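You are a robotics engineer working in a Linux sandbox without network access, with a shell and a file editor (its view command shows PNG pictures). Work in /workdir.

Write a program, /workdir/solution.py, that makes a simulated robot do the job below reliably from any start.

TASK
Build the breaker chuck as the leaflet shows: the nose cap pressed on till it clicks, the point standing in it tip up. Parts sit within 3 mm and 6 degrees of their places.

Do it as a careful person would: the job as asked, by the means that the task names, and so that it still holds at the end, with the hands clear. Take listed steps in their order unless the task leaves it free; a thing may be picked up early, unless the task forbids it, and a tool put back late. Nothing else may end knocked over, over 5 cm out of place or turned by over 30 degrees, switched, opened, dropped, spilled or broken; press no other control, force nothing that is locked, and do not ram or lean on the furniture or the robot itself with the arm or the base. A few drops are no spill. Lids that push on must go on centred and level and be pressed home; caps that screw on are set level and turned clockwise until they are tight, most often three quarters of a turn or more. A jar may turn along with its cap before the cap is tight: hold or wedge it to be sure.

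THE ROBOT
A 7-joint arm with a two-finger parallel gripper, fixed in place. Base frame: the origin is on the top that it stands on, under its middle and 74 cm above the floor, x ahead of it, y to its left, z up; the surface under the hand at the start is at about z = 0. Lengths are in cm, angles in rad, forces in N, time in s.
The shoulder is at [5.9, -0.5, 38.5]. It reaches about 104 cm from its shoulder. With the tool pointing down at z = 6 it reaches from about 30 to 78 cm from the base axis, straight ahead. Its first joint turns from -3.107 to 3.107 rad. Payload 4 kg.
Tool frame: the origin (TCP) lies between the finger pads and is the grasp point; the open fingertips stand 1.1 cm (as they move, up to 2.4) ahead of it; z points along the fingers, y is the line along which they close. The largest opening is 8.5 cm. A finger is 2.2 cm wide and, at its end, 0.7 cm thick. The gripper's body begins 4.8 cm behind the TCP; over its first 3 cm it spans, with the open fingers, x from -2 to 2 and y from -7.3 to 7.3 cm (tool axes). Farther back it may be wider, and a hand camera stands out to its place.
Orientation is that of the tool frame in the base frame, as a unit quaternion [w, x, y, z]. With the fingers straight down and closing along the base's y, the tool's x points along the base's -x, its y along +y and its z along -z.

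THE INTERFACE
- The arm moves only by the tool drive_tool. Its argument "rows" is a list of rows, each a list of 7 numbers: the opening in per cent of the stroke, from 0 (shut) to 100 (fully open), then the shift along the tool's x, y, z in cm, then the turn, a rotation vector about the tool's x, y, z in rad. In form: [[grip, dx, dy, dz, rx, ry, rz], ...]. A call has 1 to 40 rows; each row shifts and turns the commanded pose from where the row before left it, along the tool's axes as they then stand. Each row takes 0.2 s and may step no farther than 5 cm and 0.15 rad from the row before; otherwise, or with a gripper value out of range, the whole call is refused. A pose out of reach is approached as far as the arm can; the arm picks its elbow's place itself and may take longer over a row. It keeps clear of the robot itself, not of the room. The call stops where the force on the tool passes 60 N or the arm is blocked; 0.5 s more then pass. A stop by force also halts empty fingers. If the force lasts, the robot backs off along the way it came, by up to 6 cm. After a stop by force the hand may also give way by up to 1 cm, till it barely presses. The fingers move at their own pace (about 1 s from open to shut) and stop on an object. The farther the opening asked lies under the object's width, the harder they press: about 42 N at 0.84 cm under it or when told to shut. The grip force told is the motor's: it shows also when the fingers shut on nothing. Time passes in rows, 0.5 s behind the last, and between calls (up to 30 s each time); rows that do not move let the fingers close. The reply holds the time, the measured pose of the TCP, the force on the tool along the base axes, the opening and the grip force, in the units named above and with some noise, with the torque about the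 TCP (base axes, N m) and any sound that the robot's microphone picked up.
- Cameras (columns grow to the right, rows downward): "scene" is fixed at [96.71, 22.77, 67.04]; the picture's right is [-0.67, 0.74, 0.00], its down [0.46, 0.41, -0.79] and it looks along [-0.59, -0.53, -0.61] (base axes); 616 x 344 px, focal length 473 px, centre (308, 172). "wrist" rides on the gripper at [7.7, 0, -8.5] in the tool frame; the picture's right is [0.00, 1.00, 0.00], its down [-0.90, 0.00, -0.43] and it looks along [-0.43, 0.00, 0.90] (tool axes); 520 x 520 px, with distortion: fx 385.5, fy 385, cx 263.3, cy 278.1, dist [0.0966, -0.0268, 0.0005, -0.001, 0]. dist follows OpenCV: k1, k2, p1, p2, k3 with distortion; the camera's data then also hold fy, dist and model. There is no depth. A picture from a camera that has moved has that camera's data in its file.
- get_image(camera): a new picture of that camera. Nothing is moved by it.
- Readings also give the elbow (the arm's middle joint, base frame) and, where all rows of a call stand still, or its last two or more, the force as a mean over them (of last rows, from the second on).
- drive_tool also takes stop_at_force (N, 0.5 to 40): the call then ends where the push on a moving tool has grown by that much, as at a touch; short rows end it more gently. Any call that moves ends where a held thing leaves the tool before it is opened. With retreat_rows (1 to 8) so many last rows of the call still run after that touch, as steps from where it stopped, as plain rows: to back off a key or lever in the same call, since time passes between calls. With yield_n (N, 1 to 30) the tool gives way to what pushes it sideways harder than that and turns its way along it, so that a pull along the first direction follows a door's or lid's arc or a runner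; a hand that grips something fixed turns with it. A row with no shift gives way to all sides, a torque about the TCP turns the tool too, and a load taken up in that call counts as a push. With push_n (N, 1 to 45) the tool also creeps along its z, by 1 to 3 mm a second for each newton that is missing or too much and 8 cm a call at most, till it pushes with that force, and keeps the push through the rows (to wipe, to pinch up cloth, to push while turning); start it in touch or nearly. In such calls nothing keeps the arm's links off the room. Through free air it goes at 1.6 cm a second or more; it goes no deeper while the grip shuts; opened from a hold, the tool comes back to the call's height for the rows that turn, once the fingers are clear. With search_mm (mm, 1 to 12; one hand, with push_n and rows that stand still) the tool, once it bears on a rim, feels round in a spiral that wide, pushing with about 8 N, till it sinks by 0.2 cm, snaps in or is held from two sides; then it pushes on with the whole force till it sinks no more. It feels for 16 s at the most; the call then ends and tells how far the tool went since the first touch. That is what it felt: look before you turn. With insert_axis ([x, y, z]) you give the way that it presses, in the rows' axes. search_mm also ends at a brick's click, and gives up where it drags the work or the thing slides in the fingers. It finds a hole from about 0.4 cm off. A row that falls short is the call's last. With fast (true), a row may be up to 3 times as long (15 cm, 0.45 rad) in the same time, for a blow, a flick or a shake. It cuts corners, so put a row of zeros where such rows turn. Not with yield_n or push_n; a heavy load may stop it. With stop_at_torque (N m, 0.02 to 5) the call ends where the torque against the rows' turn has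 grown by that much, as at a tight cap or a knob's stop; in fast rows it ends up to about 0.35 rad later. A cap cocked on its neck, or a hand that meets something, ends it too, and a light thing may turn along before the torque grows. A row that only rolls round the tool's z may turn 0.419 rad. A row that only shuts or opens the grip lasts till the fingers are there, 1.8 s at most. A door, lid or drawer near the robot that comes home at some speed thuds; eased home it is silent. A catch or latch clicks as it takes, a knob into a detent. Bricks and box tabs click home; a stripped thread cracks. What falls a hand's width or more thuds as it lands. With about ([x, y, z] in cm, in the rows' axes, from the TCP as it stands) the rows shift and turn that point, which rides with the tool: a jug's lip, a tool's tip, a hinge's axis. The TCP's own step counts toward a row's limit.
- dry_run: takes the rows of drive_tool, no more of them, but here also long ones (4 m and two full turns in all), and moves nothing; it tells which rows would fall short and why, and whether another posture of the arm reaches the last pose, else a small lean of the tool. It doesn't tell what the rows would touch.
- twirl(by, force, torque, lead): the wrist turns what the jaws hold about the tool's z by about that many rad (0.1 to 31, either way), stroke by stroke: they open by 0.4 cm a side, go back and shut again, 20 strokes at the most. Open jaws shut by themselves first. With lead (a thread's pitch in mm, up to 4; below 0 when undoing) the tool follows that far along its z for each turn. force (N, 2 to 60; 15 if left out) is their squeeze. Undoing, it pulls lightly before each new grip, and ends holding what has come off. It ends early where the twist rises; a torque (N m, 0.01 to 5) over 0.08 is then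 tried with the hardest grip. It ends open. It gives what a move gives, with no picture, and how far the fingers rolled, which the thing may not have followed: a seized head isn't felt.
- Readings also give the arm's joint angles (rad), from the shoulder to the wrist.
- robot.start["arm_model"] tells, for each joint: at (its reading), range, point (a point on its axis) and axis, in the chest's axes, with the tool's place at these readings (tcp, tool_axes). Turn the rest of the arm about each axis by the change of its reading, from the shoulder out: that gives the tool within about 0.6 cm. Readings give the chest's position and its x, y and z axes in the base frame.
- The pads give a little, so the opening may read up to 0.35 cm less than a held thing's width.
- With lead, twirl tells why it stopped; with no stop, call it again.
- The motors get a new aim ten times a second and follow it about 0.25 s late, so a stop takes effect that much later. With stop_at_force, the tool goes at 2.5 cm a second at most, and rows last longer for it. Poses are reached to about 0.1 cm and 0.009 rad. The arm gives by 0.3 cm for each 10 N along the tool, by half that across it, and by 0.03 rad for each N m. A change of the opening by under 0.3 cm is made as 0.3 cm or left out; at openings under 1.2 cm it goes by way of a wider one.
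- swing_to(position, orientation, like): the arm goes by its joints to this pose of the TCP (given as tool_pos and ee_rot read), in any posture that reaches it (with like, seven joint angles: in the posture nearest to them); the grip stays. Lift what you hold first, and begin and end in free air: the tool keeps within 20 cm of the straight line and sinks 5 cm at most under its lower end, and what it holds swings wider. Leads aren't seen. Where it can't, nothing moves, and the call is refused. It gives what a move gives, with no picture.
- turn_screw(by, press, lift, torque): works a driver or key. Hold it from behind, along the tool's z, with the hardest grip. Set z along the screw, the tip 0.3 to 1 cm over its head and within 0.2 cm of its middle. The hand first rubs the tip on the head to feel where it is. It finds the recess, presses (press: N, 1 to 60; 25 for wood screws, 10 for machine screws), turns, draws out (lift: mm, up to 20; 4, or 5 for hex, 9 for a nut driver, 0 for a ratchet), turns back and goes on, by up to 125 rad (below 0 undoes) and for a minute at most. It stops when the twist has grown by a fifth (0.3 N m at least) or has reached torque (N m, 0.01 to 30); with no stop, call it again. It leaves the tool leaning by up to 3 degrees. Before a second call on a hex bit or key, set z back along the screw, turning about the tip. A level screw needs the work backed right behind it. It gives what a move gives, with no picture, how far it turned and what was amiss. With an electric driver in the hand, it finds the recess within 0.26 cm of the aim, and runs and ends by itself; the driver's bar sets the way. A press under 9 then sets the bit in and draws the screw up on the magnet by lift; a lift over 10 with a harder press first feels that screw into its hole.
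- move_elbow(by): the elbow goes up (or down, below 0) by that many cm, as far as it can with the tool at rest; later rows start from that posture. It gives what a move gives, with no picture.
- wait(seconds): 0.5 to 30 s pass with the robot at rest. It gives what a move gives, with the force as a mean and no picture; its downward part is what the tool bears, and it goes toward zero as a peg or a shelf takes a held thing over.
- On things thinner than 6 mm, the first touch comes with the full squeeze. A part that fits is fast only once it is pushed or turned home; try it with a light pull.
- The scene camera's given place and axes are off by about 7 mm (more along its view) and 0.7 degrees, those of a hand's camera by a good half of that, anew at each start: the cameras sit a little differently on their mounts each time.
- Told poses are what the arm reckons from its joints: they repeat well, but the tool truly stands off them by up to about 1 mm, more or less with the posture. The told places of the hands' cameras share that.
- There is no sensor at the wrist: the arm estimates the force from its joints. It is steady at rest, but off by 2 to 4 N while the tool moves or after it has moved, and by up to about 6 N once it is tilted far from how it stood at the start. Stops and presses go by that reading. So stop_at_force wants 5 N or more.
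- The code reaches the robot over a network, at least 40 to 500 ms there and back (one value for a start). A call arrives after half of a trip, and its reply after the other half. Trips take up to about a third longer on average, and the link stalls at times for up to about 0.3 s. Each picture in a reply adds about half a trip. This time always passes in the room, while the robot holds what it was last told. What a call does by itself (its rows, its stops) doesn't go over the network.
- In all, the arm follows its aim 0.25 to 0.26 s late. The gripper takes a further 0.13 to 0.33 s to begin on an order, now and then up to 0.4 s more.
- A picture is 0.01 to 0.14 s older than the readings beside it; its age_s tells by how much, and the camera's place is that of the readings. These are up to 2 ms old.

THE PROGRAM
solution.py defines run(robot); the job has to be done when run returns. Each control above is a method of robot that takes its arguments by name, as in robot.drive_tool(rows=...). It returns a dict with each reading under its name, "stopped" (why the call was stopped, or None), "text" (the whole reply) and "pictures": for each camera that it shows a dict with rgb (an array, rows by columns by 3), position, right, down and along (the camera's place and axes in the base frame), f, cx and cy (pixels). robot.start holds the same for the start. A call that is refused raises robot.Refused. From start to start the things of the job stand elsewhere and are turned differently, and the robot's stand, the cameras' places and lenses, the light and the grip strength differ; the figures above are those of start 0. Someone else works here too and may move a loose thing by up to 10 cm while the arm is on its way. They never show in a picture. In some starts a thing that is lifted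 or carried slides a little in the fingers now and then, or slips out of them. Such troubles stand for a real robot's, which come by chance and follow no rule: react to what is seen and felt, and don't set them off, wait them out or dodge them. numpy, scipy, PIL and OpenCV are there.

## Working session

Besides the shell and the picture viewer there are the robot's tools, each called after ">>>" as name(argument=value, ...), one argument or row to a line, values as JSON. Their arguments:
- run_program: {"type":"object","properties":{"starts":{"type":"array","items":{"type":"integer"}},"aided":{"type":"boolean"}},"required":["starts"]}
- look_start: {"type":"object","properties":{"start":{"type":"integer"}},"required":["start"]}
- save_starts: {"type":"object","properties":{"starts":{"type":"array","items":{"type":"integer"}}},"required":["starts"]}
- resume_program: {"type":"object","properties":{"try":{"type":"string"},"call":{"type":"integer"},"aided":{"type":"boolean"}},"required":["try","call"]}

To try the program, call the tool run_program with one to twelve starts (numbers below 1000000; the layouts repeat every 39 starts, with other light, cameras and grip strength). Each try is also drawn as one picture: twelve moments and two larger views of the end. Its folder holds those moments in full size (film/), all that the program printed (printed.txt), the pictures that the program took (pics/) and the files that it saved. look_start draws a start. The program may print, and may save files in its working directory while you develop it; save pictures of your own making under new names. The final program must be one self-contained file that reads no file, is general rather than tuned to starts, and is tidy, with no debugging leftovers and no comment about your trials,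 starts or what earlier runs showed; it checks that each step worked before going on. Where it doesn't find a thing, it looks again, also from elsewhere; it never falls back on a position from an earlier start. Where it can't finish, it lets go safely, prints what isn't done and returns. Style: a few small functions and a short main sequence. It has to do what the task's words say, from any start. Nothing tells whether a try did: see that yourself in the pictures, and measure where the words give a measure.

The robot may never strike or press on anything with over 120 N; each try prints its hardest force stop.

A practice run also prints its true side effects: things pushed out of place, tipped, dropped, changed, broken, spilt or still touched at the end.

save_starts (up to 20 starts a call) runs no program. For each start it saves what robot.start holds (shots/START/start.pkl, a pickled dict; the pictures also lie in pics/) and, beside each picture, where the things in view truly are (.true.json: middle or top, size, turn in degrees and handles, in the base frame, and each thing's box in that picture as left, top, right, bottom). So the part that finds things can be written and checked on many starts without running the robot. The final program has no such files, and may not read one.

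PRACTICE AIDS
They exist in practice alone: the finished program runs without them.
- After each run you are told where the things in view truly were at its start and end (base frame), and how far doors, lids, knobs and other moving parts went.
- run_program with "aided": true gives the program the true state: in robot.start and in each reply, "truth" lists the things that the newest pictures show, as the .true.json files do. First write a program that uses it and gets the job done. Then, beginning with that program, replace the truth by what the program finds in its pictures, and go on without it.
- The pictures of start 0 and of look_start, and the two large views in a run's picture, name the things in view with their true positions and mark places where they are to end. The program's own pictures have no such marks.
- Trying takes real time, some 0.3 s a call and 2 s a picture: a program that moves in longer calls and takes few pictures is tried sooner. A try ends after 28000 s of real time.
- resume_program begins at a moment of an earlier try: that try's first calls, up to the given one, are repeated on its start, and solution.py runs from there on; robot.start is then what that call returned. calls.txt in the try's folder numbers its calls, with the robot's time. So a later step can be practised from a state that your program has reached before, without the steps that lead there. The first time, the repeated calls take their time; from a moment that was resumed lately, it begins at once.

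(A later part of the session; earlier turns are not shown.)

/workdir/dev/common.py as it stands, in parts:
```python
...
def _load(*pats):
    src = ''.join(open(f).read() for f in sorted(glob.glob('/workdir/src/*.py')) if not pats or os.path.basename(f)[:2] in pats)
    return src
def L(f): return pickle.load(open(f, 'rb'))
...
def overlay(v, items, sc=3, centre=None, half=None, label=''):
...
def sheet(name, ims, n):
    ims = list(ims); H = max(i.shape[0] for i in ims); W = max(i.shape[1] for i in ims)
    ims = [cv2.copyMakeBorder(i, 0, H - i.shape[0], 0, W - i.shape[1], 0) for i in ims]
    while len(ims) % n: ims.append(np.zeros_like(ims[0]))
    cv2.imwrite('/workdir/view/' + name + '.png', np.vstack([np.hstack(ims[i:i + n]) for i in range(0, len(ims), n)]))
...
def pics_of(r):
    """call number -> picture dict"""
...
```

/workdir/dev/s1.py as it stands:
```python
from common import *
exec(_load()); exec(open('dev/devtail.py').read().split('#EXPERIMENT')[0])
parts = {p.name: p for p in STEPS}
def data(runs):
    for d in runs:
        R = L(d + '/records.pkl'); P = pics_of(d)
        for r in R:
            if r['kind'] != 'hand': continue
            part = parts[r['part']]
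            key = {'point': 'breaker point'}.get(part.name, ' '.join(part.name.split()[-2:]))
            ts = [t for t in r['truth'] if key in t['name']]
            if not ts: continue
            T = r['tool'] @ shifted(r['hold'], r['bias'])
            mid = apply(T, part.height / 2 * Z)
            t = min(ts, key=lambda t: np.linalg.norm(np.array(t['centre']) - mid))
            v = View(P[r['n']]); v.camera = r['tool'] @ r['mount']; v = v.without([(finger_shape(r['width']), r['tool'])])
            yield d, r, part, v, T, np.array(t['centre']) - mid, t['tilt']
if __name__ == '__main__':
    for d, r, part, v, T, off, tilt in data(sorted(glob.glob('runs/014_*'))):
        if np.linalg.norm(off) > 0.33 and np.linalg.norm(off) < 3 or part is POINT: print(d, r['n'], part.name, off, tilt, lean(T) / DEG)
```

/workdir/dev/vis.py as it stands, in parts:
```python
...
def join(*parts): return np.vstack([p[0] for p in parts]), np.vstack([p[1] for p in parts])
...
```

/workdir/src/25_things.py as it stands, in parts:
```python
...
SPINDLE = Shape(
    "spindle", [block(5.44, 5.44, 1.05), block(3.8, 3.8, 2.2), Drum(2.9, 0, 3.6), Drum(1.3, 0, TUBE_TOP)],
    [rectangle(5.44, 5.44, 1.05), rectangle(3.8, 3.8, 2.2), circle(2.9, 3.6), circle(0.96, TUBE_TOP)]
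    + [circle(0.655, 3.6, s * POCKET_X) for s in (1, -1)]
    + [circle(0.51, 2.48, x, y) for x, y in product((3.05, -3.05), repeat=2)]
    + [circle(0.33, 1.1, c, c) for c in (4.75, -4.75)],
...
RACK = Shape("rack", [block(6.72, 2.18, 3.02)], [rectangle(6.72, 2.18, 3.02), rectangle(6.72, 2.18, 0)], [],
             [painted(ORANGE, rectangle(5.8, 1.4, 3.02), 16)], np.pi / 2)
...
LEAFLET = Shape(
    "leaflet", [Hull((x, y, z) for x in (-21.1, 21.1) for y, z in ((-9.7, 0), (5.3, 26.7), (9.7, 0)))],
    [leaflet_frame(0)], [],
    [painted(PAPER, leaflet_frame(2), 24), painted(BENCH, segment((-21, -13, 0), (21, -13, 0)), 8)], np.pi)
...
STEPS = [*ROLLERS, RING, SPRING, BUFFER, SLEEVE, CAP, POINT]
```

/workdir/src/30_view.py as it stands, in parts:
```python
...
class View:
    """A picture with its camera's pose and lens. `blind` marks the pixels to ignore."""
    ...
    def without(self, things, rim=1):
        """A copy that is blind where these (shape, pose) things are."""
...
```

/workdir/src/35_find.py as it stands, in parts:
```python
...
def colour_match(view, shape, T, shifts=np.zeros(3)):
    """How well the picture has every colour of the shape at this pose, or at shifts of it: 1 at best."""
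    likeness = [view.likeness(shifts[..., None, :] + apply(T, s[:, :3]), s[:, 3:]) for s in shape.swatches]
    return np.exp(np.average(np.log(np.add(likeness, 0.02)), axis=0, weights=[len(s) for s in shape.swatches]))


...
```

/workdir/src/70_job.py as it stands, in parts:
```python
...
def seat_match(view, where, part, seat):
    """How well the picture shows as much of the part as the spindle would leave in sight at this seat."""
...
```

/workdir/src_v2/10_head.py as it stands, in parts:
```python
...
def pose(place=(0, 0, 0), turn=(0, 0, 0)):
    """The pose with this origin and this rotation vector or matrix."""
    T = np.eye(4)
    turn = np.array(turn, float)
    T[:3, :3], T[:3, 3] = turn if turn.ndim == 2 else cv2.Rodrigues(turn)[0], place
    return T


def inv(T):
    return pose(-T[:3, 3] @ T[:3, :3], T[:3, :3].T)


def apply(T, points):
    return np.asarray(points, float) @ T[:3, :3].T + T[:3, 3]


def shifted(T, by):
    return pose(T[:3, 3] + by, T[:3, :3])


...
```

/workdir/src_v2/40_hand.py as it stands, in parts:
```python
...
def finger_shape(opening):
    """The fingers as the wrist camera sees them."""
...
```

```bash
cd /workdir && cat dev/devtail.py dev/common.py dev/s5.py dev/pv.py dev/stats.py; cat runs/015_start9/log.txt | cut -c1-220 | tail -70
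```

```text
np.set_printoptions(precision=2, suppress=True, linewidth=250)
_N = [0]; _LOG = []; ECHO = False
def note(*a, level=0):
    s = ' '.join(str(round(float(x), 2) if isinstance(x, (float, np.floating)) else np.array(x) if isinstance(x, list) and x and isinstance(x[0], (float, np.floating)) else x) for x in a)
    if level <= 1: _LOG.append(f'[{_N[0]}] {s}')
    if level < 0 or ECHO and level < 1: print(f'[{_N[0]}] {s}', flush=True)
_T = [[]]; _R = []
def record(kind, **kw): _R.append(dict(kind=kind, n=_N[0], truth=_T[0], **kw))
def state(arm, where, label):
    record('state', label=label, where={k.name: v.copy() for k, v in where.items()}, mount=arm.mount, opening=arm.opening, aim=arm.aim, tool=arm.tool, width=arm.width, reply={k: v for k, v in arm.reply.items() if k not in ('pictures', 'truth')})
def truth(arm, part):
    key = {'point': 'breaker point'}.get(part.name, ' '.join(part.name.split()[-2:]))
    ts = [t for t in _T[0] if key in t['name']]
    if not ts: return ''
    t = min(ts, key=lambda t: np.linalg.norm(np.array(t['centre']) - arm.tool[:3, 3]))
    return f"TRUE {t['centre']} tilt {t['tilt']} in tool {apply(inv(arm.tool), t['centre'])}"
class _Spy:
    def __init__(s, r): s.r = r; s.start = r.start; s.Refused = r.Refused
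    def __getattr__(s, k):
        def f(**kw):
            o = getattr(s.r, k)(**kw); _N[0] += 1
            if 'truth' in o: _T[0] = o['truth']
            if o.get('heard'): note('HEARD', o['heard'])
            if o.get('stopped'): note('STOP', o['stopped'][:110], level=1)
            return o
        return f
def resumed(robot):
    import pickle
    start, st = pickle.loads(RESUME)
    _N[0] = st['n']; robot.start = start
    arm = Arm(robot); arm.mount, arm.opening = st['mount'], st.get('opening', st['width'])
    arm.read(st['reply'], st['aim']) if 'reply' in st else arm.read(robot.wait(seconds=.5))
    things = {t.name: t for t in [SPINDLE, RACK, LEAFLET, *STEPS]}
    return arm, {things[k]: v for k, v in st['where'].items()}, st
#EXPERIMENT
_run = run
def run(robot):
    import traceback, time, pickle
    t = time.process_time()
    try: _run(_Spy(robot))
    except Exception: note(traceback.format_exc(), level=-1)
    pickle.dump(_R, open('records.pkl', 'wb')); open('log.txt', 'w').write('\n'.join(_LOG) + '\n')
    print('calls', _N[0], 'cpu', round(time.process_time() - t))
import pickle, json, glob, sys, time, os
__all__ = ["_load", "L", "pic", "overlay", "sheet", "run_dir", "pics_of", "pickle", "json", "glob", "sys", "time", "os", "np", "cv2"]
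def _load(*pats):
    src = ''.join(open(f).read() for f in sorted(glob.glob('/workdir/src/*.py')) if not pats or os.path.basename(f)[:2] in pats)
    return src
def L(f): return pickle.load(open(f, 'rb'))
def pic(f): return list(L(f)['pictures'].values())[0]
import numpy as np, cv2
def overlay(v, items, sc=3, centre=None, half=None, label=''):
    im = cv2.resize((255 * (v.rgb[:, :, ::-1] / 255) ** .8).astype(np.uint8), None, fx=sc, fy=sc, interpolation=cv2.INTER_CUBIC)
    im[cv2.resize(v.blind, None, fx=sc, fy=sc, interpolation=cv2.INTER_NEAREST) > 0, 2] += 40
    for P in items:
        for u in (v.project(P[:, :3]) + .5) * sc - .5:
            if np.abs(u).max() < 1e4: cv2.circle(im, (int(round(u[0])), int(round(u[1]))), 1, (0, 255, 0), -1)
    if centre is not None:
        h = half; u = (v.project(np.asarray(centre, float)) * sc).astype(int); u = np.clip(u, h, np.array(im.shape[1::-1]) - h)
        im = im[u[1] - h:u[1] + h, u[0] - h:u[0] + h].copy()
    cv2.putText(im, label, (4, 14), 0, .45, (0, 255, 255), 1)
    return im
def sheet(name, ims, n):
    ims = list(ims); H = max(i.shape[0] for i in ims); W = max(i.shape[1] for i in ims)
    ims = [cv2.copyMakeBorder(i, 0, H - i.shape[0], 0, W - i.shape[1], 0) for i in ims]
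    while len(ims) % n: ims.append(np.zeros_like(ims[0]))
    cv2.imwrite('/workdir/view/' + name + '.png', np.vstack([np.hstack(ims[i:i + n]) for i in range(0, len(ims), n)]))
def run_dir(r):
    return r if os.path.isdir(str(r)) else sorted(glob.glob(f'/workdir/runs/{int(r):03d}_*'))[0]
def pics_of(r):
    """call number -> picture dict"""
    d = run_dir(r); calls = [int(l.split()[0]) for l in open(d + '/calls.txt') if 'get_image' in l]
    fs = [f for f in sorted(glob.glob(d + '/pics/*.png'), key=lambda f: int(os.path.basename(f).split('_')[0])) if not os.path.basename(f).startswith('000')]
    if len(fs) != len(calls): print('mismatch', len(fs), len(calls))
    class P(dict):
        def __missing__(s, n):
            f = fs[calls.index(n)]; j = json.load(open(f[:-3] + 'json')); j['rgb'] = cv2.imread(f)[:, :, ::-1].copy(); j['file'] = f
            return j
    p = P(); p.calls = calls
    return p
exec(open('dev/s1.py').read().split("if __name__")[0])
import collections
things = {t.name: t for t in [SPINDLE, RACK, LEAFLET, *STEPS]}
def amid(part, T, things):
    shape = copy(part); shape.swatches = part.swatches[:1]
    shape.distance = lambda P: np.min([s.distance(apply(inv(S) @ T, P)) for s, S in [(part, T), *things]], axis=0)
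    return shape
def score(v, part, seat, sp):
    shape = amid(part, seat, [(SPINDLE, sp)])
    T = fit(v, shape, seat, [0.1, 0.1, 0.15, 0.01, 0.01, 0])
    return edge_match(v, shape, T), merit(v, shape, T)
A = collections.defaultdict(list)
for d in sorted(glob.glob('runs/014_*')):
    P = pics_of(d); done = set()
    for r in L(d + '/records.pkl'):
        if r['kind'] == 'check' and (r['part'], r['n']) not in done:
            done.add((r['part'], r['n'])); part = things[r['part']]; sp = r['where']['spindle']
            v = View(P[r['n']]); v.camera = r['tool'] @ r['mount']; v = v.without([(finger_shape(r['width']), r['tool'])])
            A[part.name[-12:], 'yes'].append(score(v, part, r['seat'], sp))
            i = STEPS.index(part)
            if i == 0: A[part.name[-12:], 'no'].append(score(v, part, sp @ pose(turn=np.pi * Z) @ inv(sp) @ r['seat'], sp))
            if 1 <= i < 7: A[STEPS[i + 1].name[-12:], 'no'].append(score(v, STEPS[i + 1], sp @ pose(STEPS[i + 1].seat * Z), sp))
            if i >= 2: A[part.name[-12:], 'off .7'].append(score(v, part, shifted(r['seat'], -.7 * Z), sp))
for k, v in sorted(A.items()): print(k, ' '.join(f'{a:.2f}/{b:.2f}' for a, b in sorted(v)))
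from common import *
exec(_load())
ims = []
for a in sys.argv[2:]:
    d, ns = a.split(':'); P = pics_of('runs/' + d)
    ims += [overlay(View(P[int(n)]), [], 1, label=f'{d} {n}') for n in ns.split(',')]
sheet('a', ims, int(sys.argv[1]))
import re, sys, glob, collections
A = collections.defaultdict(list)
for d in sys.argv[2:]:
    for l in open(d + '/log.txt'):
        m = re.match(r'\[(\d+)\] ' + sys.argv[1] + r' ([a-z ]+) ([-\d.]+) .*\] ([\d.]+)', l)
        if m: A[m.group(2).replace('first ', '').replace('second ', '')].append((float(m.group(3)), 'L' * (float(m.group(4)) > 1)))
for k, v in A.items(): print(k, ' '.join(f'{a:.2f}{b}' for a, b in sorted(v)))
[311] refresh nose cap 0.86 [59.2  29.93  0.  ] [-0.06 -0.19  0.  ] 0
[311] spot grip sleeve 0.2 [58.05 28.72 -0.  ] 0.0
[311] look [80.52 24.59  0.  ] [15. 25.  1.] 0.11
[311] travel [77.64 23.82 39.07] cost 0.0 lifts 0.0 0.0 1 q [ 0.33  0.83  0.    0.74  0.03  1.14 -0.08]
[313] refresh nose cap 0.79 [59.41 29.96  0.  ] [0.21 0.03 0.  ] 0
[313] spot grip sleeve 0.43 [103.21  12.42  -0.  ] 0.0
[313] look [66.97 52.73  0.  ] [45. 25.  1.] 0.11
[313] travel [64.86 50.63 39.07] cost 0.0 lifts 0.0 0.0 1 q [ 0.69  0.91  0.    0.56 -0.04  1.23  0.1 ]
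[315] refresh nose cap 0.92 [59.46 30.07 -0.  ] [ 0.05  0.1  -0.  ] 0
[315] spot grip sleeve 0.22 [48.81 49.31  4.  ] 180.0
[316] spot grip sleeve 0.22 [37.86 25.66  2.67] 90.0
[316] look [36.51 59.68  0.  ] [60. 25.  1.] 0.11
[316] travel [35.02 57.11 39.07] cost 0.0 lifts 0.0 0.0 1 q [ 1.11  0.51  0.    1.32  0.04  0.88 -0.08]
[318] spot grip sleeve 0.2 [34.05 27.73  2.67] 90.0
[318] look [12.09 40.21  0.  ] [75. 25.  1.] 0.14
[318] travel [11.31 37.33 39.07] cost 0.0 lifts 0.0 0.0 1 q [ 1.49 -0.09  0.    2.1   0.12  0.71 -0.25]
[320] spot grip sleeve 0.17 [44.58 42.01  2.68] 90.0
[320] look [12.09  8.97  0.  ] [165.  25.   1.] 0.62
[320] travel [14.96  8.2  39.07] cost 0.0 lifts 0.0 0.0 3 q [ 0.21 -0.16  0.    2.15 -0.2   1.54  2.71]
[324] spot grip sleeve 0.17 [38.92 19.85  0.  ] 0.0
[324] look [ 36.51 -10.51   0.  ] [-15.  15.   1.] 0.25
[324] travel [ 40.23 -11.51  38.99] cost 0.0 lifts 0.0 0.0 3 q [-0.35 -0.03  0.    1.98 -0.03  0.93  0.1 ]
[328] spot grip sleeve 0.26 [41.68 17.68  0.  ] 0.0
[329] spot grip sleeve 0.41 [103.52  15.37   2.68] 90.0
[329] look [66.97 -3.56  0.  ] [ 0. 25.  1.] 0.11
[329] travel [63.99 -3.56 39.07] cost 0.0 lifts 0.0 0.0 1 q [-0.08  0.38  0.    1.54 -0.05  0.8   0.11]
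[331] spot grip sleeve 0.18 [60.05 27.21  0.  ] 0.0
[331] SETBACK the grip sleeve is nowhere to be seen TRUE [105.2, 11.2, 2.7] tilt 90 in tool [ 21.96 -14.95  50.33]
[331] look [63.99 -3.58  0.  ] [ 0. 25.  1.] 0.12
[331] travel [60.93 -3.58 29.07] cost 0.0 lifts 0.0 0.0 1 q [-0.09  0.43  0.    1.82 -0.08  0.46  0.15]
[333] spot grip sleeve 0.12 [85.76  6.5  -0.  ] 0.0
[333] look [58.52 24.59  0.  ] [30. 25.  1.] 0.12
[333] travel [55.94 23.1  39.07] cost 0.0 lifts 0.0 0.0 1 q [ 0.4   0.31  0.    1.64 -0.07  0.77  0.16]
[335] refresh nose cap 0.8 [59.38 30.02 -0.  ] [-0.08 -0.04  0.  ] 0
[335] spot grip sleeve 0.17 [49.24 15.7   2.68] 90.0
[336] spot grip sleeve 0.42 [103.51  15.34   2.68] 90.0
[336] look [37.52 36.71  0.  ] [45. 25.  1.] 0.12
[336] travel [35.41 34.61 39.07] cost 0.0 lifts 0.0 0.0 1 q [ 0.9   0.09  0.    1.91  0.07  0.7  -0.16]
[338] refresh nose cap 0.93 [59.25 30.11 -0.  ] [-0.13  0.09 -0.  ] 0
[338] spot grip sleeve 0.3 [51.09 49.32  0.  ] 0.0
[338] look [37.52 12.46  0.  ] [15. 15.  1.] 0.25
[338] travel [41.24 13.46 38.99] cost 0.0 lifts 0.0 0.0 1 q [ 0.39  0.01  0.    1.94  0.04  0.93 -0.15]
[340] refresh nose cap 0.86 [59.19 29.94  0.  ] [-0.05 -0.17  0.  ] 0
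[340] spot grip sleeve 0.17 [58.35 28.79  0.  ] 0.0
[340] look [80.52 24.59  0.  ] [15. 25.  1.] 0.11
[340] travel [77.64 23.82 39.07] cost 0.0 lifts 0.0 0.0 1 q [ 0.33  0.83  0.    0.74  0.03  1.14 -0.08]
[342] refresh nose cap 0.8 [59.42 30.02  0.  ] [0.23 0.08 0.  ] 0
[342] spot grip sleeve 0.42 [101.42   6.96   2.68] 90.0
[342] look [66.97 52.73  0.  ] [45. 25.  1.] 0.11
[342] travel [64.86 50.63 39.07] cost 0.0 lifts 0.0 0.0 1 q [ 0.69  0.91  0.    0.56 -0.04  1.23  0.1 ]
[344] refresh nose cap 0.92 [59.39 30.12 -0.  ] [-0.03  0.09 -0.  ] 0
[344] spot grip sleeve 0.22 [38.24 41.54  2.68] 90.0
[345] spot grip sleeve 0.23 [37.25 27.94  0.  ] 0.0
[345] look [36.51 59.68  0.  ] [60. 25.  1.] 0.11
[345] travel [35.02 57.11 39.07] cost 0.0 lifts 0.0 0.0 1 q [ 1.11  0.51  0.    1.32  0.04  0.88 -0.08]
[347] spot grip sleeve 0.19 [34.1  27.85  2.67] 90.0
[347] look [12.09 40.21  0.  ] [75. 25.  1.] 0.14
[347] travel [11.31 37.33 39.07] cost 0.0 lifts 0.0 0.0 1 q [ 1.49 -0.09  0.    2.1   0.12  0.71 -0.25]
[349] spot grip sleeve 0.17 [37.71 41.27  2.67] 90.0
[349] look [12.09  8.97  0.  ] [165.  25.   1.] 0.62
[349] travel [14.96  8.2  39.07] cost 0.0 lifts 0.0 0.0 3 q [ 0.21 -0.16  0.    2.15 -0.2   1.54  2.71]
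[353] spot grip sleeve 0.2 [39.07 19.5   0.  ] 0.0
[353] look [ 36.51 -10.51   0.  ] [-15.  15.   1.] 0.25
[353] travel [ 40.23 -11.51  38.99] cost 0.0 lifts 0.0 0.0 3 q [-0.35 -0.03  0.    1.98 -0.03  0.93  0.1 ]
[357] spot grip sleeve 0.24 [41.73 17.73  0.  ] 0.0
[358] spot grip sleeve 0.42 [103.5   15.36   2.68] 90.0
[358] look [66.97 -3.56  0.  ] [ 0. 25.  1.] 0.11
[358] travel [63.99 -3.56 39.07] cost 0.0 lifts 0.0 0.0 1 q [-0.08  0.38  0.    1.54 -0.05  0.8   0.11]
[360] spot grip sleeve 0.13 [59.95 27.56  4.  ] 180.0
[360] SETBACK the grip sleeve is nowhere to be seen TRUE [105.2, 11.2, 2.7] tilt 90 in tool [ 22.05 -14.69  50.29]
```

View /workdir/start0/pics/000_scene.png

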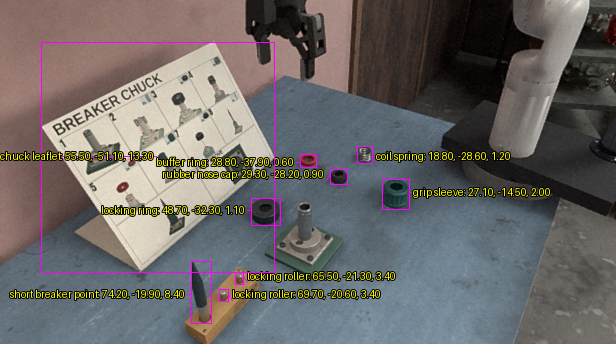

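```bash
cd /workdir && grep -n "STOP\|HEARD\|SLID\|SETBACK" runs/01[2-5]_*/log.txt | grep -v "snap\|nowhere" | grep -i "left\|thud\|slid\|slip" | cut -c1-230 | head -70; sed -n 1,400p runs/015_start9/log.txt | grep -n -B12 -A6 "left the tool" | cut -c1-200 | head -80
```

```text
runs/012_start0/log.txt:145:[214] in hand [-0.03  0.03 -0.01] -0.57 [-0.08  0.01 -0.64] -3.99 [0.57 0.8 ] w 1.77 34.3 TRUE [74.2, -19.9, 8.4] tilt 0 in tool [-0.47  0.01  3.88] SLID
runs/012_start1/log.txt:60:[74] in hand [-0.03 -0.03 -0.02] -0.16 [ 0.13 -0.   -0.81] -4.99 [0.4  0.63] w 5.96 19.4 TRUE [36.6, 13.0, 1.1] tilt 0 in tool [-0.12 -0.06  2.11] SLID
runs/012_start1/log.txt:61:[77] in hand [-0.03 -0.02 -0.03] -0.39 [ 0.07 -0.01 -0.52] -0.31 [0.56 0.83] w 5.96 18.9 TRUE [36.6, 13.0, 9.0] tilt 0 in tool [-0.17 -0.07  2.2 ] SLID
runs/012_start1/log.txt:79:[104] in hand [-0.   -0.   -0.02] 0.17 [ 0.2  0.  -0.5] -1.54 [0.46 0.68] w 3.6 18.6 TRUE [44.5, 29.6, 16.3] tilt 0 in tool [-0.03  0.05  1.88] SLID
runs/012_start1/log.txt:104:[144] in hand [-0.08  0.   -0.02] -0.33 [ 0.01 -0.02 -0.4 ] 0.2 [0.48 0.71] w 5.33 19.0 TRUE [58.0, 32.4, 2.0] tilt 0 in tool [-0.06  0.    2.09] SLID
runs/012_start1/log.txt:107:[150] in hand [-0.01 -0.01 -0.  ] 0.15 [ 0.05 -0.02 -0.35] 1.27 [0.42 0.65] w 5.33 19.1 TRUE [44.6, 29.5, 17.0] tilt 0 in tool [-0.03 -0.01  2.12] SLID
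runs/012_start1/log.txt:137:[200] in hand [ 0.07  0.01 -0.  ] -0.64 [-0.02  0.02 -0.99] -5.78 [0.55 0.81] w 1.8 21.4 TRUE [20.8, 29.8, 8.4] tilt 0 in tool [-0.58 -0.01  3.83] SLID
runs/012_start20/log.txt:61:[78] in hand [ 0.03 -0.01 -0.03] -0.42 [ 0.1  -0.01 -0.31] -0.12 [0.53 0.77] w 5.97 21.6 TRUE [72.4, 18.9, 9.1] tilt 0 in tool [-0.3   0.05  2.07] SLID
runs/012_start20/log.txt:71:[88] in hand [ 0.01 -0.01 -0.  ] -0.32 [-0.24  0.   -0.09] -14.86 [0.4  0.81] w 5.93 20.3 TRUE [59.5, 24.6, 13.1] tilt 13 in tool [-0.49  0.12  2.14] SLID
runs/012_start20/log.txt:139:[194] STOP stopped in row 2: the held thing left the tool; the commanded pose is now the measured one
runs/012_start20/log.txt:144:[199] HEARD thud
runs/012_start20/log.txt:145:[199] STOP the held thing left the tool; the commanded pose is now the measured one
runs/012_start3/log.txt:35:[28] STOP the held thing left the tool; the commanded pose is now the measured one
runs/012_start4/log.txt:49:[52] HEARD thud
runs/012_start4/log.txt:50:[52] STOP the held thing left the tool; the commanded pose is now the measured one
runs/012_start5/log.txt:144:[216] in hand [ 0.01  0.   -0.01] -0.46 [-0.15  0.   -0.75] -5.38 [0.56 0.8 ] w 1.76 20.7 TRUE [35.8, 29.9, 8.4] tilt 0 in tool [-0.43  0.03  3.87] SLID
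runs/012_start6/log.txt:138:[214] in hand [-0.01  0.   -0.01] -0.44 [-0.16  0.02 -0.85] -5.41 [0.63 0.85] w 1.76 38.8 TRUE [74.2, -19.9, 8.4] tilt 0 in tool [-0.49  0.02  3.89] SLID
runs/012_start7/log.txt:73:[88] in hand [ 0.01 -0.01 -0.01] -0.29 [ 0.08  0.02 -0.3 ] -0.35 [0.5  0.71] w 5.95 32.0 TRUE [47.0, 16.9, 1.1] tilt 0 in tool [-0.24 -0.07  2.07] SLID
runs/012_start7/log.txt:77:[98] in hand [ 0.  0. -0.] -0.13 [ 0.06 -0.01 -0.32] 0.33 [0.5  0.74] w 5.95 31.6 TRUE [42.5, 29.0, 12.6] tilt 1 in tool [-0.25  0.05  2.2 ] SLID
runs/012_start7/log.txt:156:[225] in hand [ 0.04 -0.   -0.01] -0.56 [-0.02  0.01 -0.68] -4.07 [0.62 0.83] w 1.77 32.3 TRUE [59.5, 45.5, 8.4] tilt 0 in tool [-0.52  0.01  3.9 ] SLID
runs/013_start0/log.txt:54:[78] in hand [ 0.08  0.04 -0.  ] -0.59 [-0.11  0.01 -0.75] -6.42 [0.55 0.79] w 1.77 36.9 TRUE [74.2, -19.9, 8.4] tilt 0 in tool [-0.61  0.01  3.89] SLID
runs/013_start0/log.txt:68:[105] in hand [ 0.01 -0.03 -0.1 ] -0.14 [ 0.13  0.02 -0.67] 13.54 [0.59 0.84] w 5.96 36.4 TRUE [48.7, -32.3, 1.1] tilt 0 in tool [-1.31 -0.02  1.8 ] SLID
runs/013_start0/log.txt:69:[108] in hand [ 0.02 -0.03 -0.1 ] -0.12 [ 0.08  0.01 -0.44] 6.72 [0.7  0.91] w 5.96 35.8 TRUE [48.7, -32.3, 9.1] tilt 0 in tool [-1.29 -0.01  1.83] SLID
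runs/013_start0/log.txt:106:[185] HEARD thud, thud
runs/013_start0/log.txt:107:[186] HEARD thud, thud
runs/013_start1/log.txt:35:[30] HEARD thud
runs/013_start1/log.txt:36:[30] STOP the held thing left the tool; the commanded pose is now the measured one
runs/013_start1/log.txt:53:[62] in hand [ 0.05  0.02 -0.01] -0.59 [ 0.04  0.02 -0.86] -3.9 [0.57 0.81] w 1.8 19.0 TRUE [20.8, 29.8, 8.4] tilt 0 in tool [-0.6  -0.04  3.88] SLID
runs/013_start1/log.txt:65:[90] in hand [ 0.03 -0.01 -0.02] 0.32 [ 0.01 -0.01 -0.35] 0.57 [0.62 0.83] w 5.92 19.1 TRUE [36.5, 13.0, 9.0] tilt 0 in tool [-1.36  0.1   1.45] SLID
runs/013_start1/log.txt:89:[146] HEARD thud
runs/013_start12/log.txt:55:[70] in hand [ 0.04  0.08 -0.01] -0.53 [-0.07  0.08 -0.54] -3.98 [0.58 0.79] w 1.77 34.3 TRUE [25.8, 24.9, 8.4] tilt 0 in tool [-0.56  0.07  3.88] SLID
runs/013_start12/log.txt:66:[93] in hand [ 0.09  0.   -0.03] -0.14 [ 0.19  0.07 -0.59] 11.74 [0.66 0.89] w 5.97 29.4 TRUE [61.4, 18.4, 1.1] tilt 0 in tool [-1.32  0.    1.7 ] SLID
runs/013_start20/log.txt:35:[28] STOP the held thing left the tool; the commanded pose is now the measured one
runs/013_start20/log.txt:63:[83] in hand [ 0.13 -0.06 -0.1 ] -0.05 [ 0.25 -0.02 -0.61] 14.1 [0.66 0.86] w 5.93 19.3 TRUE [72.5, 18.9, 1.1] tilt 0 in tool [-1.33 -0.05  1.62] SLID
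runs/013_start20/log.txt:97:[163] STOP stopped in row 3: the held thing left the tool; the commanded pose is now the measured one
runs/013_start6/log.txt:33:[29] STOP the held thing left the tool; the commanded pose is now the measured one
runs/013_start6/log.txt:50:[65] in hand [ 0.01  0.1  -0.01] -0.5 [ 0.    0.08 -0.83] -3.58 [0.6  0.83] w 1.76 35.9 TRUE [74.2, -19.9, 8.4] tilt 0 in tool [-0.53  0.05  3.82] SLID
runs/013_start6/log.txt:66:[95] HEARD thud
runs/013_start6/log.txt:79:[122] HEARD thud
runs/014_start1/log.txt:43:[52] HEARD thud
runs/014_start1/log.txt:44:[52] STOP the held thing left the tool; the commanded pose is now the measured one
runs/014_start1/log.txt:45:[52] SETBACK the second locking roller slipped in the fingers TRUE [31.1, 26.3, 0.6] tilt 90 in tool [ 2.82  0.95 12.62]
runs/014_start20/log.txt:27:[27] STOP stopped in row 4: the held thing left the tool; the commanded pose is now the measured one
runs/014_start20/log.txt:28:[27] SETBACK the first locking roller slipped in the fingers TRUE [44.5, 26.2, 3.4] tilt 0 in tool [0.12 0.14 4.61]
runs/014_start20/log.txt:29:[28] in hand [ 0. -0.  0.] -0.0 [-0.01 -0.   -0.96] 4.59 [-0.04  0.27] w 0.27 0.1 TRUE [44.5, 26.2, 3.4] tilt 0 in tool [0.12 0.15 4.57] SLID
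runs/014_start20/log.txt:126:[196] STOP stopped in row 2: the held thing left the tool; the commanded pose is now the measured one
runs/014_start4/log.txt:54:[75] STOP stopped in row 3: the held thing left the tool; the commanded pose is now the measured one
runs/014_start4/log.txt:55:[75] SETBACK the locking ring slipped in the fingers TRUE [77.8, -24.0, 1.1] tilt 0 in tool [-1.7  -2.25  9.86]
runs/014_start4/log.txt:68:[94] in hand [ 0.11 -0.    0.01] -0.3 [ 0.35  0.   -0.22] 0.26 [0.34 0.83] w 5.97 40.0 TRUE [48.8, -7.3, 16.0] tilt 1 in tool [-0.53  0.02  2.25] SLID
runs/014_start4/log.txt:109:[159] in hand [-0.14  0.04 -0.03] -0.36 [-0.04  0.06 -0.56] -0.39 [0.37 0.73] w 5.32 0.5 TRUE [54.5, 5.0, 9.5] tilt 0 in tool [-0.32 -0.04  2.49] SLID
runs/014_start6/log.txt:54:[77] STOP stopped in row 3: the held thing left the tool; the commanded pose is now the measured one
runs/014_start6/log.txt:55:[77] SETBACK the locking ring slipped in the fingers TRUE [42.4, -31.6, 1.1] tilt 0 in tool [-1.93  0.94  9.91]
runs/014_start8/log.txt:119:[174] STOP stopped in row 2: the held thing left the tool; the commanded pose is now the measured one
runs/014_start8/log.txt:120:[175] STOP stopped in row 2: the held thing left the tool; the commanded pose is now the measured one
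runs/014_start9/log.txt:154:[216] in hand [ 0.08 -0.02  0.  ] -0.55 [-0.13  0.    0.13] -6.99 [0.36 0.6 ] w 1.82 37.8 TRUE [44.5, 24.7, 14.0] tilt 1 in tool [-0.96 -0.05  5.15] SLID
runs/015_start1/log.txt:59:[52] HEARD thud
runs/015_start1/log.txt:60:[52] STOP the held thing left the tool; the commanded pose is now the measured one
runs/015_start1/log.txt:61:[52] SETBACK the second locking roller slipped in the fingers TRUE [34.0, 27.3, 0.6] tilt 90 in tool [ 3.36 -1.08 13.01]
runs/015_start1/log.txt:209:[268] in hand [ 0.01 -0.02 -0.27] -0.33 [0.74 0.88] w 1.8 19.3 TRUE [20.8, 29.9, 16.4] tilt 0 in tool [-0.52  0.03  3.88] SLID
runs/015_start13/log.txt:137:[183] STOP stopped in row 2: the held thing left the tool; the commanded pose is now the measured one
runs/015_start18/log.txt:105:[128] in hand [ 0.26  0.12 -0.08] 3.7 [0.5  0.6  0.74] w 1.12 24.7 TRUE [61.6, 25.7, 8.7] tilt 6 in tool [-0.02 -1.48  2.25] SLID
runs/015_start25/log.txt:363:[307] HEARD thud
runs/015_start25/log.txt:367:[309] HEARD thud, thud
runs/015_start35/log.txt:127:[163] in hand [-0.01 -0.   -0.35] 0.5 [0.41 0.7  0.7 ] w 5.33 30.8 TRUE [49.4, 24.6, 13.2] tilt 0 in tool [-0.34  0.01  2.41] SLID
runs/015_start35/log.txt:146:[189] STOP stopped in row 3: the held thing left the tool; the commanded pose is now the measured one
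runs/015_start35/log.txt:147:[189] SETBACK the nose cap slipped in the fingers TRUE [16.7, 16.8, 0.9] tilt 0 in tool [-7.2  -0.14  6.51]
runs/015_start35/log.txt:148:[190] in hand [ 0.09  0.05 -2.24] 0.03 [0.05 0.23 0.11] w 3.53 0.0 TRUE [16.7, 16.8, 0.9] tilt 0 in tool [-7.18 -0.1   6.55] SLID
runs/015_start37/log.txt:82:[89] in hand [-0.18  0.01  0.06] -14.93 [0.41 0.44 0.85] w 5.92 21.1 TRUE [54.5, 34.5, 12.8] tilt 16 in tool [-0.48 -0.07  2.  ] SLID
runs/015_start9/log.txt:56:[53] HEARD thud
runs/015_start9/log.txt:57:[53] STOP the held thing left the tool; the commanded pose is now the measured one
45-[39] look [46.5 24.9  3.8] [105. -25.   1.] 0.24
46-[40] travel [44.47 32.45 14.51] cost 0.0 lifts 0.0 0.0 1 q [0.91 0.93 0.   1.37 0.38 1.14 0.71]
47-[42] TRUE [46.5, 24.9, 3.8] tilt 0 in tool [-2.56  0.05 13.01]
48-[42] check first locking roller [ 0.03 -0.01  0.03] 0.07 0.73 0.54
49-[42] plan second locking roller [25.3  25.59  2.  ] lean 0.0 cost 14.25 tilt 15.0 yaw 9.13
50-[43] travel [26.48 25.78 13.9 ] cost 0.0 lifts 0.0 0.0 1 q [ 0.76  0.65  0.    2.04 -0.23  0.69 -0.4 ]
51-[45] rack [25.05 25.57 -0.  ] 0.85 part 0.5
52-[45] plan second locking roller [25.26 25.61  2.  ] lean 0.0 cost 13.84 tilt 15.0 yaw 9.15
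53-[49] gripped 1.19 33.1 off [0.02 0.02 0.02]
54-[52] in hand [-0.   -0.   -0.01] -0.09 [0.61 0.61] w 1.19 32.5 TRUE [25.3, 25.6, 11.4] tilt 1 in tool [-0.47 -0.04  2.73] 
55-[52] travel [40.38 23.93 17.61] cost 0.01 lifts 0.0 0.0 2 q [0.7  0.5  0.   2.16 0.48 0.29 2.15]
56-[53] HEARD thud
57:[53] STOP the held thing left the tool; the commanded pose is now the measured one
58-[53] SETBACK the second locking roller slipped in the fingers TRUE [33.3, 23.5, 0.6] tilt 90 in tool [ 2.01  1.02 13.59]
59-[54] in hand [ 0. -0. -0.] 0.0 [-0.  0.] w 0.26 0.1 TRUE [33.3, 23.5, 0.6] tilt 90 in tool [ 2.    1.01 13.62] 
60-[55] look [32.09 23.6   0.  ] [45. 15.  1.] 0.35
61-[56] travel [33.53 25.04 29.16] cost 0.0 lifts 0.0 0.0 1 q [ 0.72  0.14  0.    2.17 -0.03  0.57  0.09]
62-[58] refresh locking ring 0.78 [32.71 37.85 -0.  ] [ 0.82  0.27 -0.  ] 0
63-[58] refresh buffer ring 0.79 [44.28 37.73  0.  ] [ 0.7   0.23 -0.  ] 0
--
151-[191] plan grip sleeve [82.13 36.69  0.  ] lean 0.0 cost 1.54 tilt 24.0 yaw 30.0
152-[192] travel [81.8  36.5  12.11] cost 0.0 lifts 0.0 0.0 1 q [ 0.43  1.35  0.    0.46 -0.05  0.92  0.11]
153-[194] close grip sleeve 0.67 [81.08 35.02  0.  ] 0.0
154-[194] plan grip sleeve [81.08 35.02  0.  ] lean 0.0 cost 0.81 tilt 24.0 yaw 30.0
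155-[194] travel [80.75 34.83 12.11] cost 0.0 lifts 0.0 0.0 1 q [ 0.42  1.28  0.    0.63 -0.06  0.82  0.14]
156-[196] close grip sleeve 0.74 [81.06 34.96 -0.  ] 0.0
157-[196] plan grip sleeve [81.06 34.96 -0.  ] lean 0.0 cost 0.78 tilt 24.0 yaw 30.0
158-[200] between [0.06 0.01 0.05] 0.69 TRUE [81.1, 35.0, 2.0] tilt 0 in tool [-0.44  0.01  2.09]
159-[201] gripped 5.35 37.3 off [-0.03 -0.01 -0.01]
160-[204] in hand [-0.11  0.    0.03] 0.44 [0.76 0.76 0.76] w 5.35 37.2 TRUE [81.0, 35.0, 9.8] tilt 0 in tool [-0.49 -0.04  2.12] 
161-[204] travel [44.91 24.3  19.19] cost 0.25 lifts 0.0 0.15 3 q [ 0.33  0.76  0.    1.57 -0.38  1.09  2.4 ]
162-[206] HEARD thud
163:[206] STOP the held thing left the tool; the commanded pose is now the measured one
164-[206] SETBACK the grip sleeve slipped in the fingers TRUE [82.4, 28.8, 2.9] tilt 85 in tool [-26.58  24.66  15.78]
165-[207] in hand [-0.03 -0.01 -0.  ] 0.03 [0.03 0.08 0.05] w 4.32 0.0 TRUE [84.3, 27.1, 2.7] tilt 90 in tool [-29.04  24.93  15.17] 
166-[207] look [44.52 24.59  7.7 ] [105. -25.   1.] 0.24
167-[208] travel [41.72 35.03 20.9 ] cost 0.0 lifts 0.0 0.0 2 q [0.97 0.85 0.   1.31 0.34 1.29 0.71]
168-[211] TRUE [105.2, 11.2, 2.7] tilt 90 in tool [-28.    55.09  33.35]
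169-[211] check grip sleeve [-0.04  0.02 -0.02] 0.02 0.16 0.06
```

```bash
cd /workdir && cat > dev/s5.py <<'EOF'
from common import *
exec(_load())
note = record = lambda *a, **k: None
import collections
things = {t.name: t for t in [SPINDLE, RACK, LEAFLET, *STEPS]}
A = collections.defaultdict(list)
for d in sorted(sum((glob.glob(a) for a in sys.argv[1:]), [])):
    P = pics_of(d); done = set()
    for r in L(d + '/records.pkl'):
        if r['kind'] == 'check' and (r['part'], r['n']) not in done:
            done.add((r['part'], r['n'])); part = things[r['part']]; sp = r['where']['spindle']; where = {SPINDLE: sp}
            key = {'point': 'breaker point'}.get(part.name, ' '.join(part.name.split()[-2:]))
            ts = [t for t in r['truth'] if key in t['name']]
            there = any(np.linalg.norm(np.array(t['centre']) - apply(r['seat'], part.height / 2 * Z)) < .45 for t in ts)
            v = View(P[r['n']]); v.camera = r['tool'] @ r['mount']; v = v.without([(finger_shape(r['width']), r['tool'])])
            A[part.name[-12:], 'yes' if there else 'real no'].append(seat_match(v, where, part, r['seat']))
            if not there: continue
            i = STEPS.index(part)
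            if i == 0: A[part.name[-12:], 'no'].append(seat_match(v, where, part, sp @ pose(turn=np.pi * Z) @ inv(sp) @ r['seat']))
            if 1 <= i < 7: A[STEPS[i + 1].name[-12:], 'no'].append(seat_match(v, where, STEPS[i + 1], sp @ pose(STEPS[i + 1].seat * Z)))
            if i >= 2:
                for o in (.4, .7, 1.2): A[part.name[-12:], f'off {o}'].append(seat_match(v, where, part, shifted(r['seat'], -o * Z)))
for k, v in sorted(A.items()): print(k, ' '.join(f'{a:.2f}' for a in sorted(v)))
EOF
python dev/s5.py 'runs/015_*'; grep -h "check nose cap\|press " runs/015_*/log.txt | cut -c1-170; grep -h -B1 "check nose cap" runs/015_*/log.txt | grep TRUE
```

```text
('buffer ring', 'no') 0.03 0.03 0.05 0.05 0.05 0.05 0.06 0.06 0.06 0.06 0.06 0.12
('buffer ring', 'off 0.4') 0.38 0.39 0.39 0.41 0.43 0.45 0.47 0.48 0.54
('buffer ring', 'off 0.7') 0.27 0.28 0.29 0.29 0.30 0.31 0.32 0.33 0.38
('buffer ring', 'off 1.2') 0.20 0.22 0.23 0.24 0.24 0.24 0.29 0.30 0.33
('buffer ring', 'real no') 0.00 0.00 0.03 0.06 0.06 0.07 0.07 0.07 0.09
('buffer ring', 'yes') 0.41 0.49 0.51 0.55 0.62 0.63 0.66 0.71 0.71
('cking roller', 'no') 0.00 0.11 0.21 0.21 0.22 0.23 0.25 0.31 0.31 0.40 0.43 0.44
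('cking roller', 'real no') 0.00 0.25 0.28
('cking roller', 'yes') 0.37 0.38 0.40 0.42 0.43 0.45 0.47 0.49 0.50 0.50 0.52 0.52 0.55 0.55 0.56 0.56 0.57 0.58 0.59 0.63 0.64 0.64 0.65 0.66
('coil spring', 'no') 0.00 0.00 0.00 0.00 0.00 0.00 0.00 0.00 0.00 0.07 0.07 0.10
('coil spring', 'off 0.4') 0.36 0.36 0.39 0.42 0.43 0.43 0.44 0.44 0.45 0.48 0.49 0.70
('coil spring', 'off 0.7') 0.30 0.36 0.37 0.38 0.38 0.38 0.39 0.40 0.40 0.43 0.48 0.52
('coil spring', 'off 1.2') 0.24 0.28 0.31 0.31 0.32 0.33 0.34 0.34 0.34 0.39 0.48 0.54
('coil spring', 'yes') 0.45 0.51 0.51 0.51 0.53 0.54 0.55 0.56 0.57 0.58 0.66 0.73
('grip sleeve', 'no') 0.05 0.06 0.06 0.06 0.07 0.07 0.07 0.08 0.08
('grip sleeve', 'off 0.4') 0.30 0.31 0.33 0.40 0.44 0.47 0.47 0.60
('grip sleeve', 'off 0.7') 0.28 0.29 0.31 0.34 0.38 0.41 0.42 0.43
('grip sleeve', 'off 1.2') 0.15 0.15 0.16 0.18 0.18 0.19 0.20 0.23
('grip sleeve', 'real no') 0.06 0.07 0.08
('grip sleeve', 'yes') 0.32 0.34 0.37 0.59 0.59 0.61 0.68 0.70
('locking ring', 'no') 0.35 0.36 0.36 0.37 0.37 0.38 0.38 0.38 0.38 0.39 0.39 0.40
('locking ring', 'off 0.4') 0.45 0.46 0.49 0.50 0.52 0.54 0.68 0.69 0.73 0.77 0.81 0.86
('locking ring', 'off 0.7') 0.39 0.41 0.44 0.44 0.44 0.45 0.46 0.47 0.48 0.50 0.51 0.52
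('locking ring', 'off 1.2') 0.37 0.38 0.40 0.40 0.42 0.42 0.43 0.43 0.44 0.44 0.45 0.50
('locking ring', 'yes') 0.66 0.67 0.69 0.70 0.71 0.72 0.77 0.82 0.82 0.84 0.88 0.88
('nose cap', 'no') 0.00 0.03 0.06 0.11 0.12 0.13 0.14 0.19
('nose cap', 'off 0.4') 0.40 0.41 0.42 0.45 0.45 0.47 0.57 0.60
('nose cap', 'off 0.7') 0.38 0.38 0.39 0.41 0.45 0.48 0.60 0.65
('nose cap', 'off 1.2') 0.30 0.30 0.33 0.34 0.38 0.42 0.47 0.53
('nose cap', 'yes') 0.81 0.81 0.83 0.87 0.87 0.88 0.92 0.92
('point', 'no') 0.00 0.00 0.00 0.00 0.00 0.00 0.00 0.00
('point', 'off 0.4') 0.39 0.58 0.60 0.65 0.67 0.74 0.75 0.76
('point', 'off 0.7') 0.37 0.57 0.59 0.59 0.66 0.71 0.72 0.75
('point', 'off 1.2') 0.36 0.51 0.53 0.53 0.62 0.66 0.70 0.73
('point', 'yes') 0.39 0.59 0.61 0.61 0.65 0.67 0.70 0.73
[252] check nose cap [ 0.05 -0.07  0.07] 0.17 0.84 0.74
[256] press 9.76 [-2.  -1.6 17.3] 2.08 snap TRUE [44.5, 29.6, 10.7] tilt 0 in tool [ 0.   -0.04  3.19]
[200] check nose cap [-0.08  0.    0.09] 0.22 0.88 0.91
[204] press 9.75 [-1.4 -2.7 18. ] 2.04 snap TRUE [19.6, 50.5, 10.7] tilt 0 in tool [0.03 0.05 3.18]
[200] check nose cap [-0.   -0.07  0.08] 0.16 0.9 0.84
[204] press 9.82 [-0.6 -0.5  2. ] 2.0 snap TRUE [44.5, 24.6, 10.7] tilt 0 in tool [ 0.04 -0.03  3.25]
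[199] check nose cap [0.   0.03 0.05] 0.06 0.77 0.87
[203] press 9.78 [-7.3 -2.7 17.7] 2.09 snap TRUE [54.5, 29.6, 10.7] tilt 0 in tool [-0.07  0.08  3.21]
[215] check nose cap [0.04 0.07 0.08] 0.13 0.76 0.8
[219] press 9.77 [-4.5 -3.2 17.7] 2.09 snap TRUE [54.5, 29.6, 10.7] tilt 0 in tool [0.02 0.09 3.2 ]
[212] check nose cap [-0.04  0.05  0.07] 0.23 0.71 0.81
[216] press 9.77 [-3.6 -1.6 16.7] 2.04 snap TRUE [54.5, 34.6, 10.7] tilt 0 in tool [-0.11  0.06  3.2 ]
[195] check nose cap [-0.05  0.02  0.05] 0.06 0.77 0.87
[199] press 9.81 [-5.1 -1.5 17.5] 2.09 snap TRUE [59.5, 24.6, 10.7] tilt 0 in tool [-0.12  0.16  3.24]
[219] check nose cap [ 0.01 -0.06  0.06] 0.18 0.84 0.65
[223] press 9.81 [-3.8 -4.8 19.5] 2.05 snap TRUE [49.5, 24.6, 10.7] tilt 0 in tool [-0.09 -0.1   3.24]
[252] TRUE [44.5, 29.6, 10.8] tilt 0 in tool [-5.45 -0.01 19.07]
[200] TRUE [19.6, 50.4, 10.8] tilt 0 in tool [-5.55  0.05 19.03]
[200] TRUE [44.5, 24.6, 10.8] tilt 0 in tool [-5.46  0.04 19.03]
[199] TRUE [54.5, 29.6, 10.8] tilt 0 in tool [-5.52  0.12 19.1 ]
[215] TRUE [54.5, 29.6, 10.8] tilt 0 in tool [-5.5  -0.03 19.11]
[212] TRUE [54.5, 34.6, 10.8] tilt 0 in tool [-5.63  0.08 19.11]
[195] TRUE [59.5, 24.6, 10.8] tilt 0 in tool [-5.59  0.09 19.05]
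[219] TRUE [49.5, 24.6, 10.8] tilt 0 in tool [-5.57 -0.09 19.09]
```

```bash
cd /workdir && cat > dev/s12.py <<'EOF'
from common import *
exec(_load())
note = record = lambda *a, **k: None
things = {t.name: t for t in [SPINDLE, RACK, LEAFLET, *STEPS]}
ims = []
for d in sorted(sum((glob.glob(a) for a in sys.argv[2:]), [])):
    P = pics_of(d); done = set()
    for r in L(d + '/records.pkl'):
        if r['kind'] == 'check' and sys.argv[1] in r['part'] and (r['part'], r['n']) not in done:
            done.add((r['part'], r['n'])); part = things[r['part']]; sp = r['where']['spindle']; where = {SPINDLE: sp}
            v = View(P[r['n']]); v.camera = r['tool'] @ r['mount']; v = v.without([(finger_shape(r['width']), r['tool'])])
            c = apply(r['seat'], part.height / 2 * Z)
            s = seat_match(v, where, part, r['seat'])
            ims.append(overlay(v, [], 2, c, 130, f"{d[-7:]} {r['n']} {s:.2f} c{colour_match(v, replace(part, swatches=part.swatches[:1]) if 0 else part, r['seat']):.2f}"))
sheet('a', ims[:24], 6)
EOF
python dev/s12.py sleeve 'runs/015_*'; cp view/a.png view/b.png; python dev/s12.py 'roller' 'runs/015_*'
```

```text
(no output)
```

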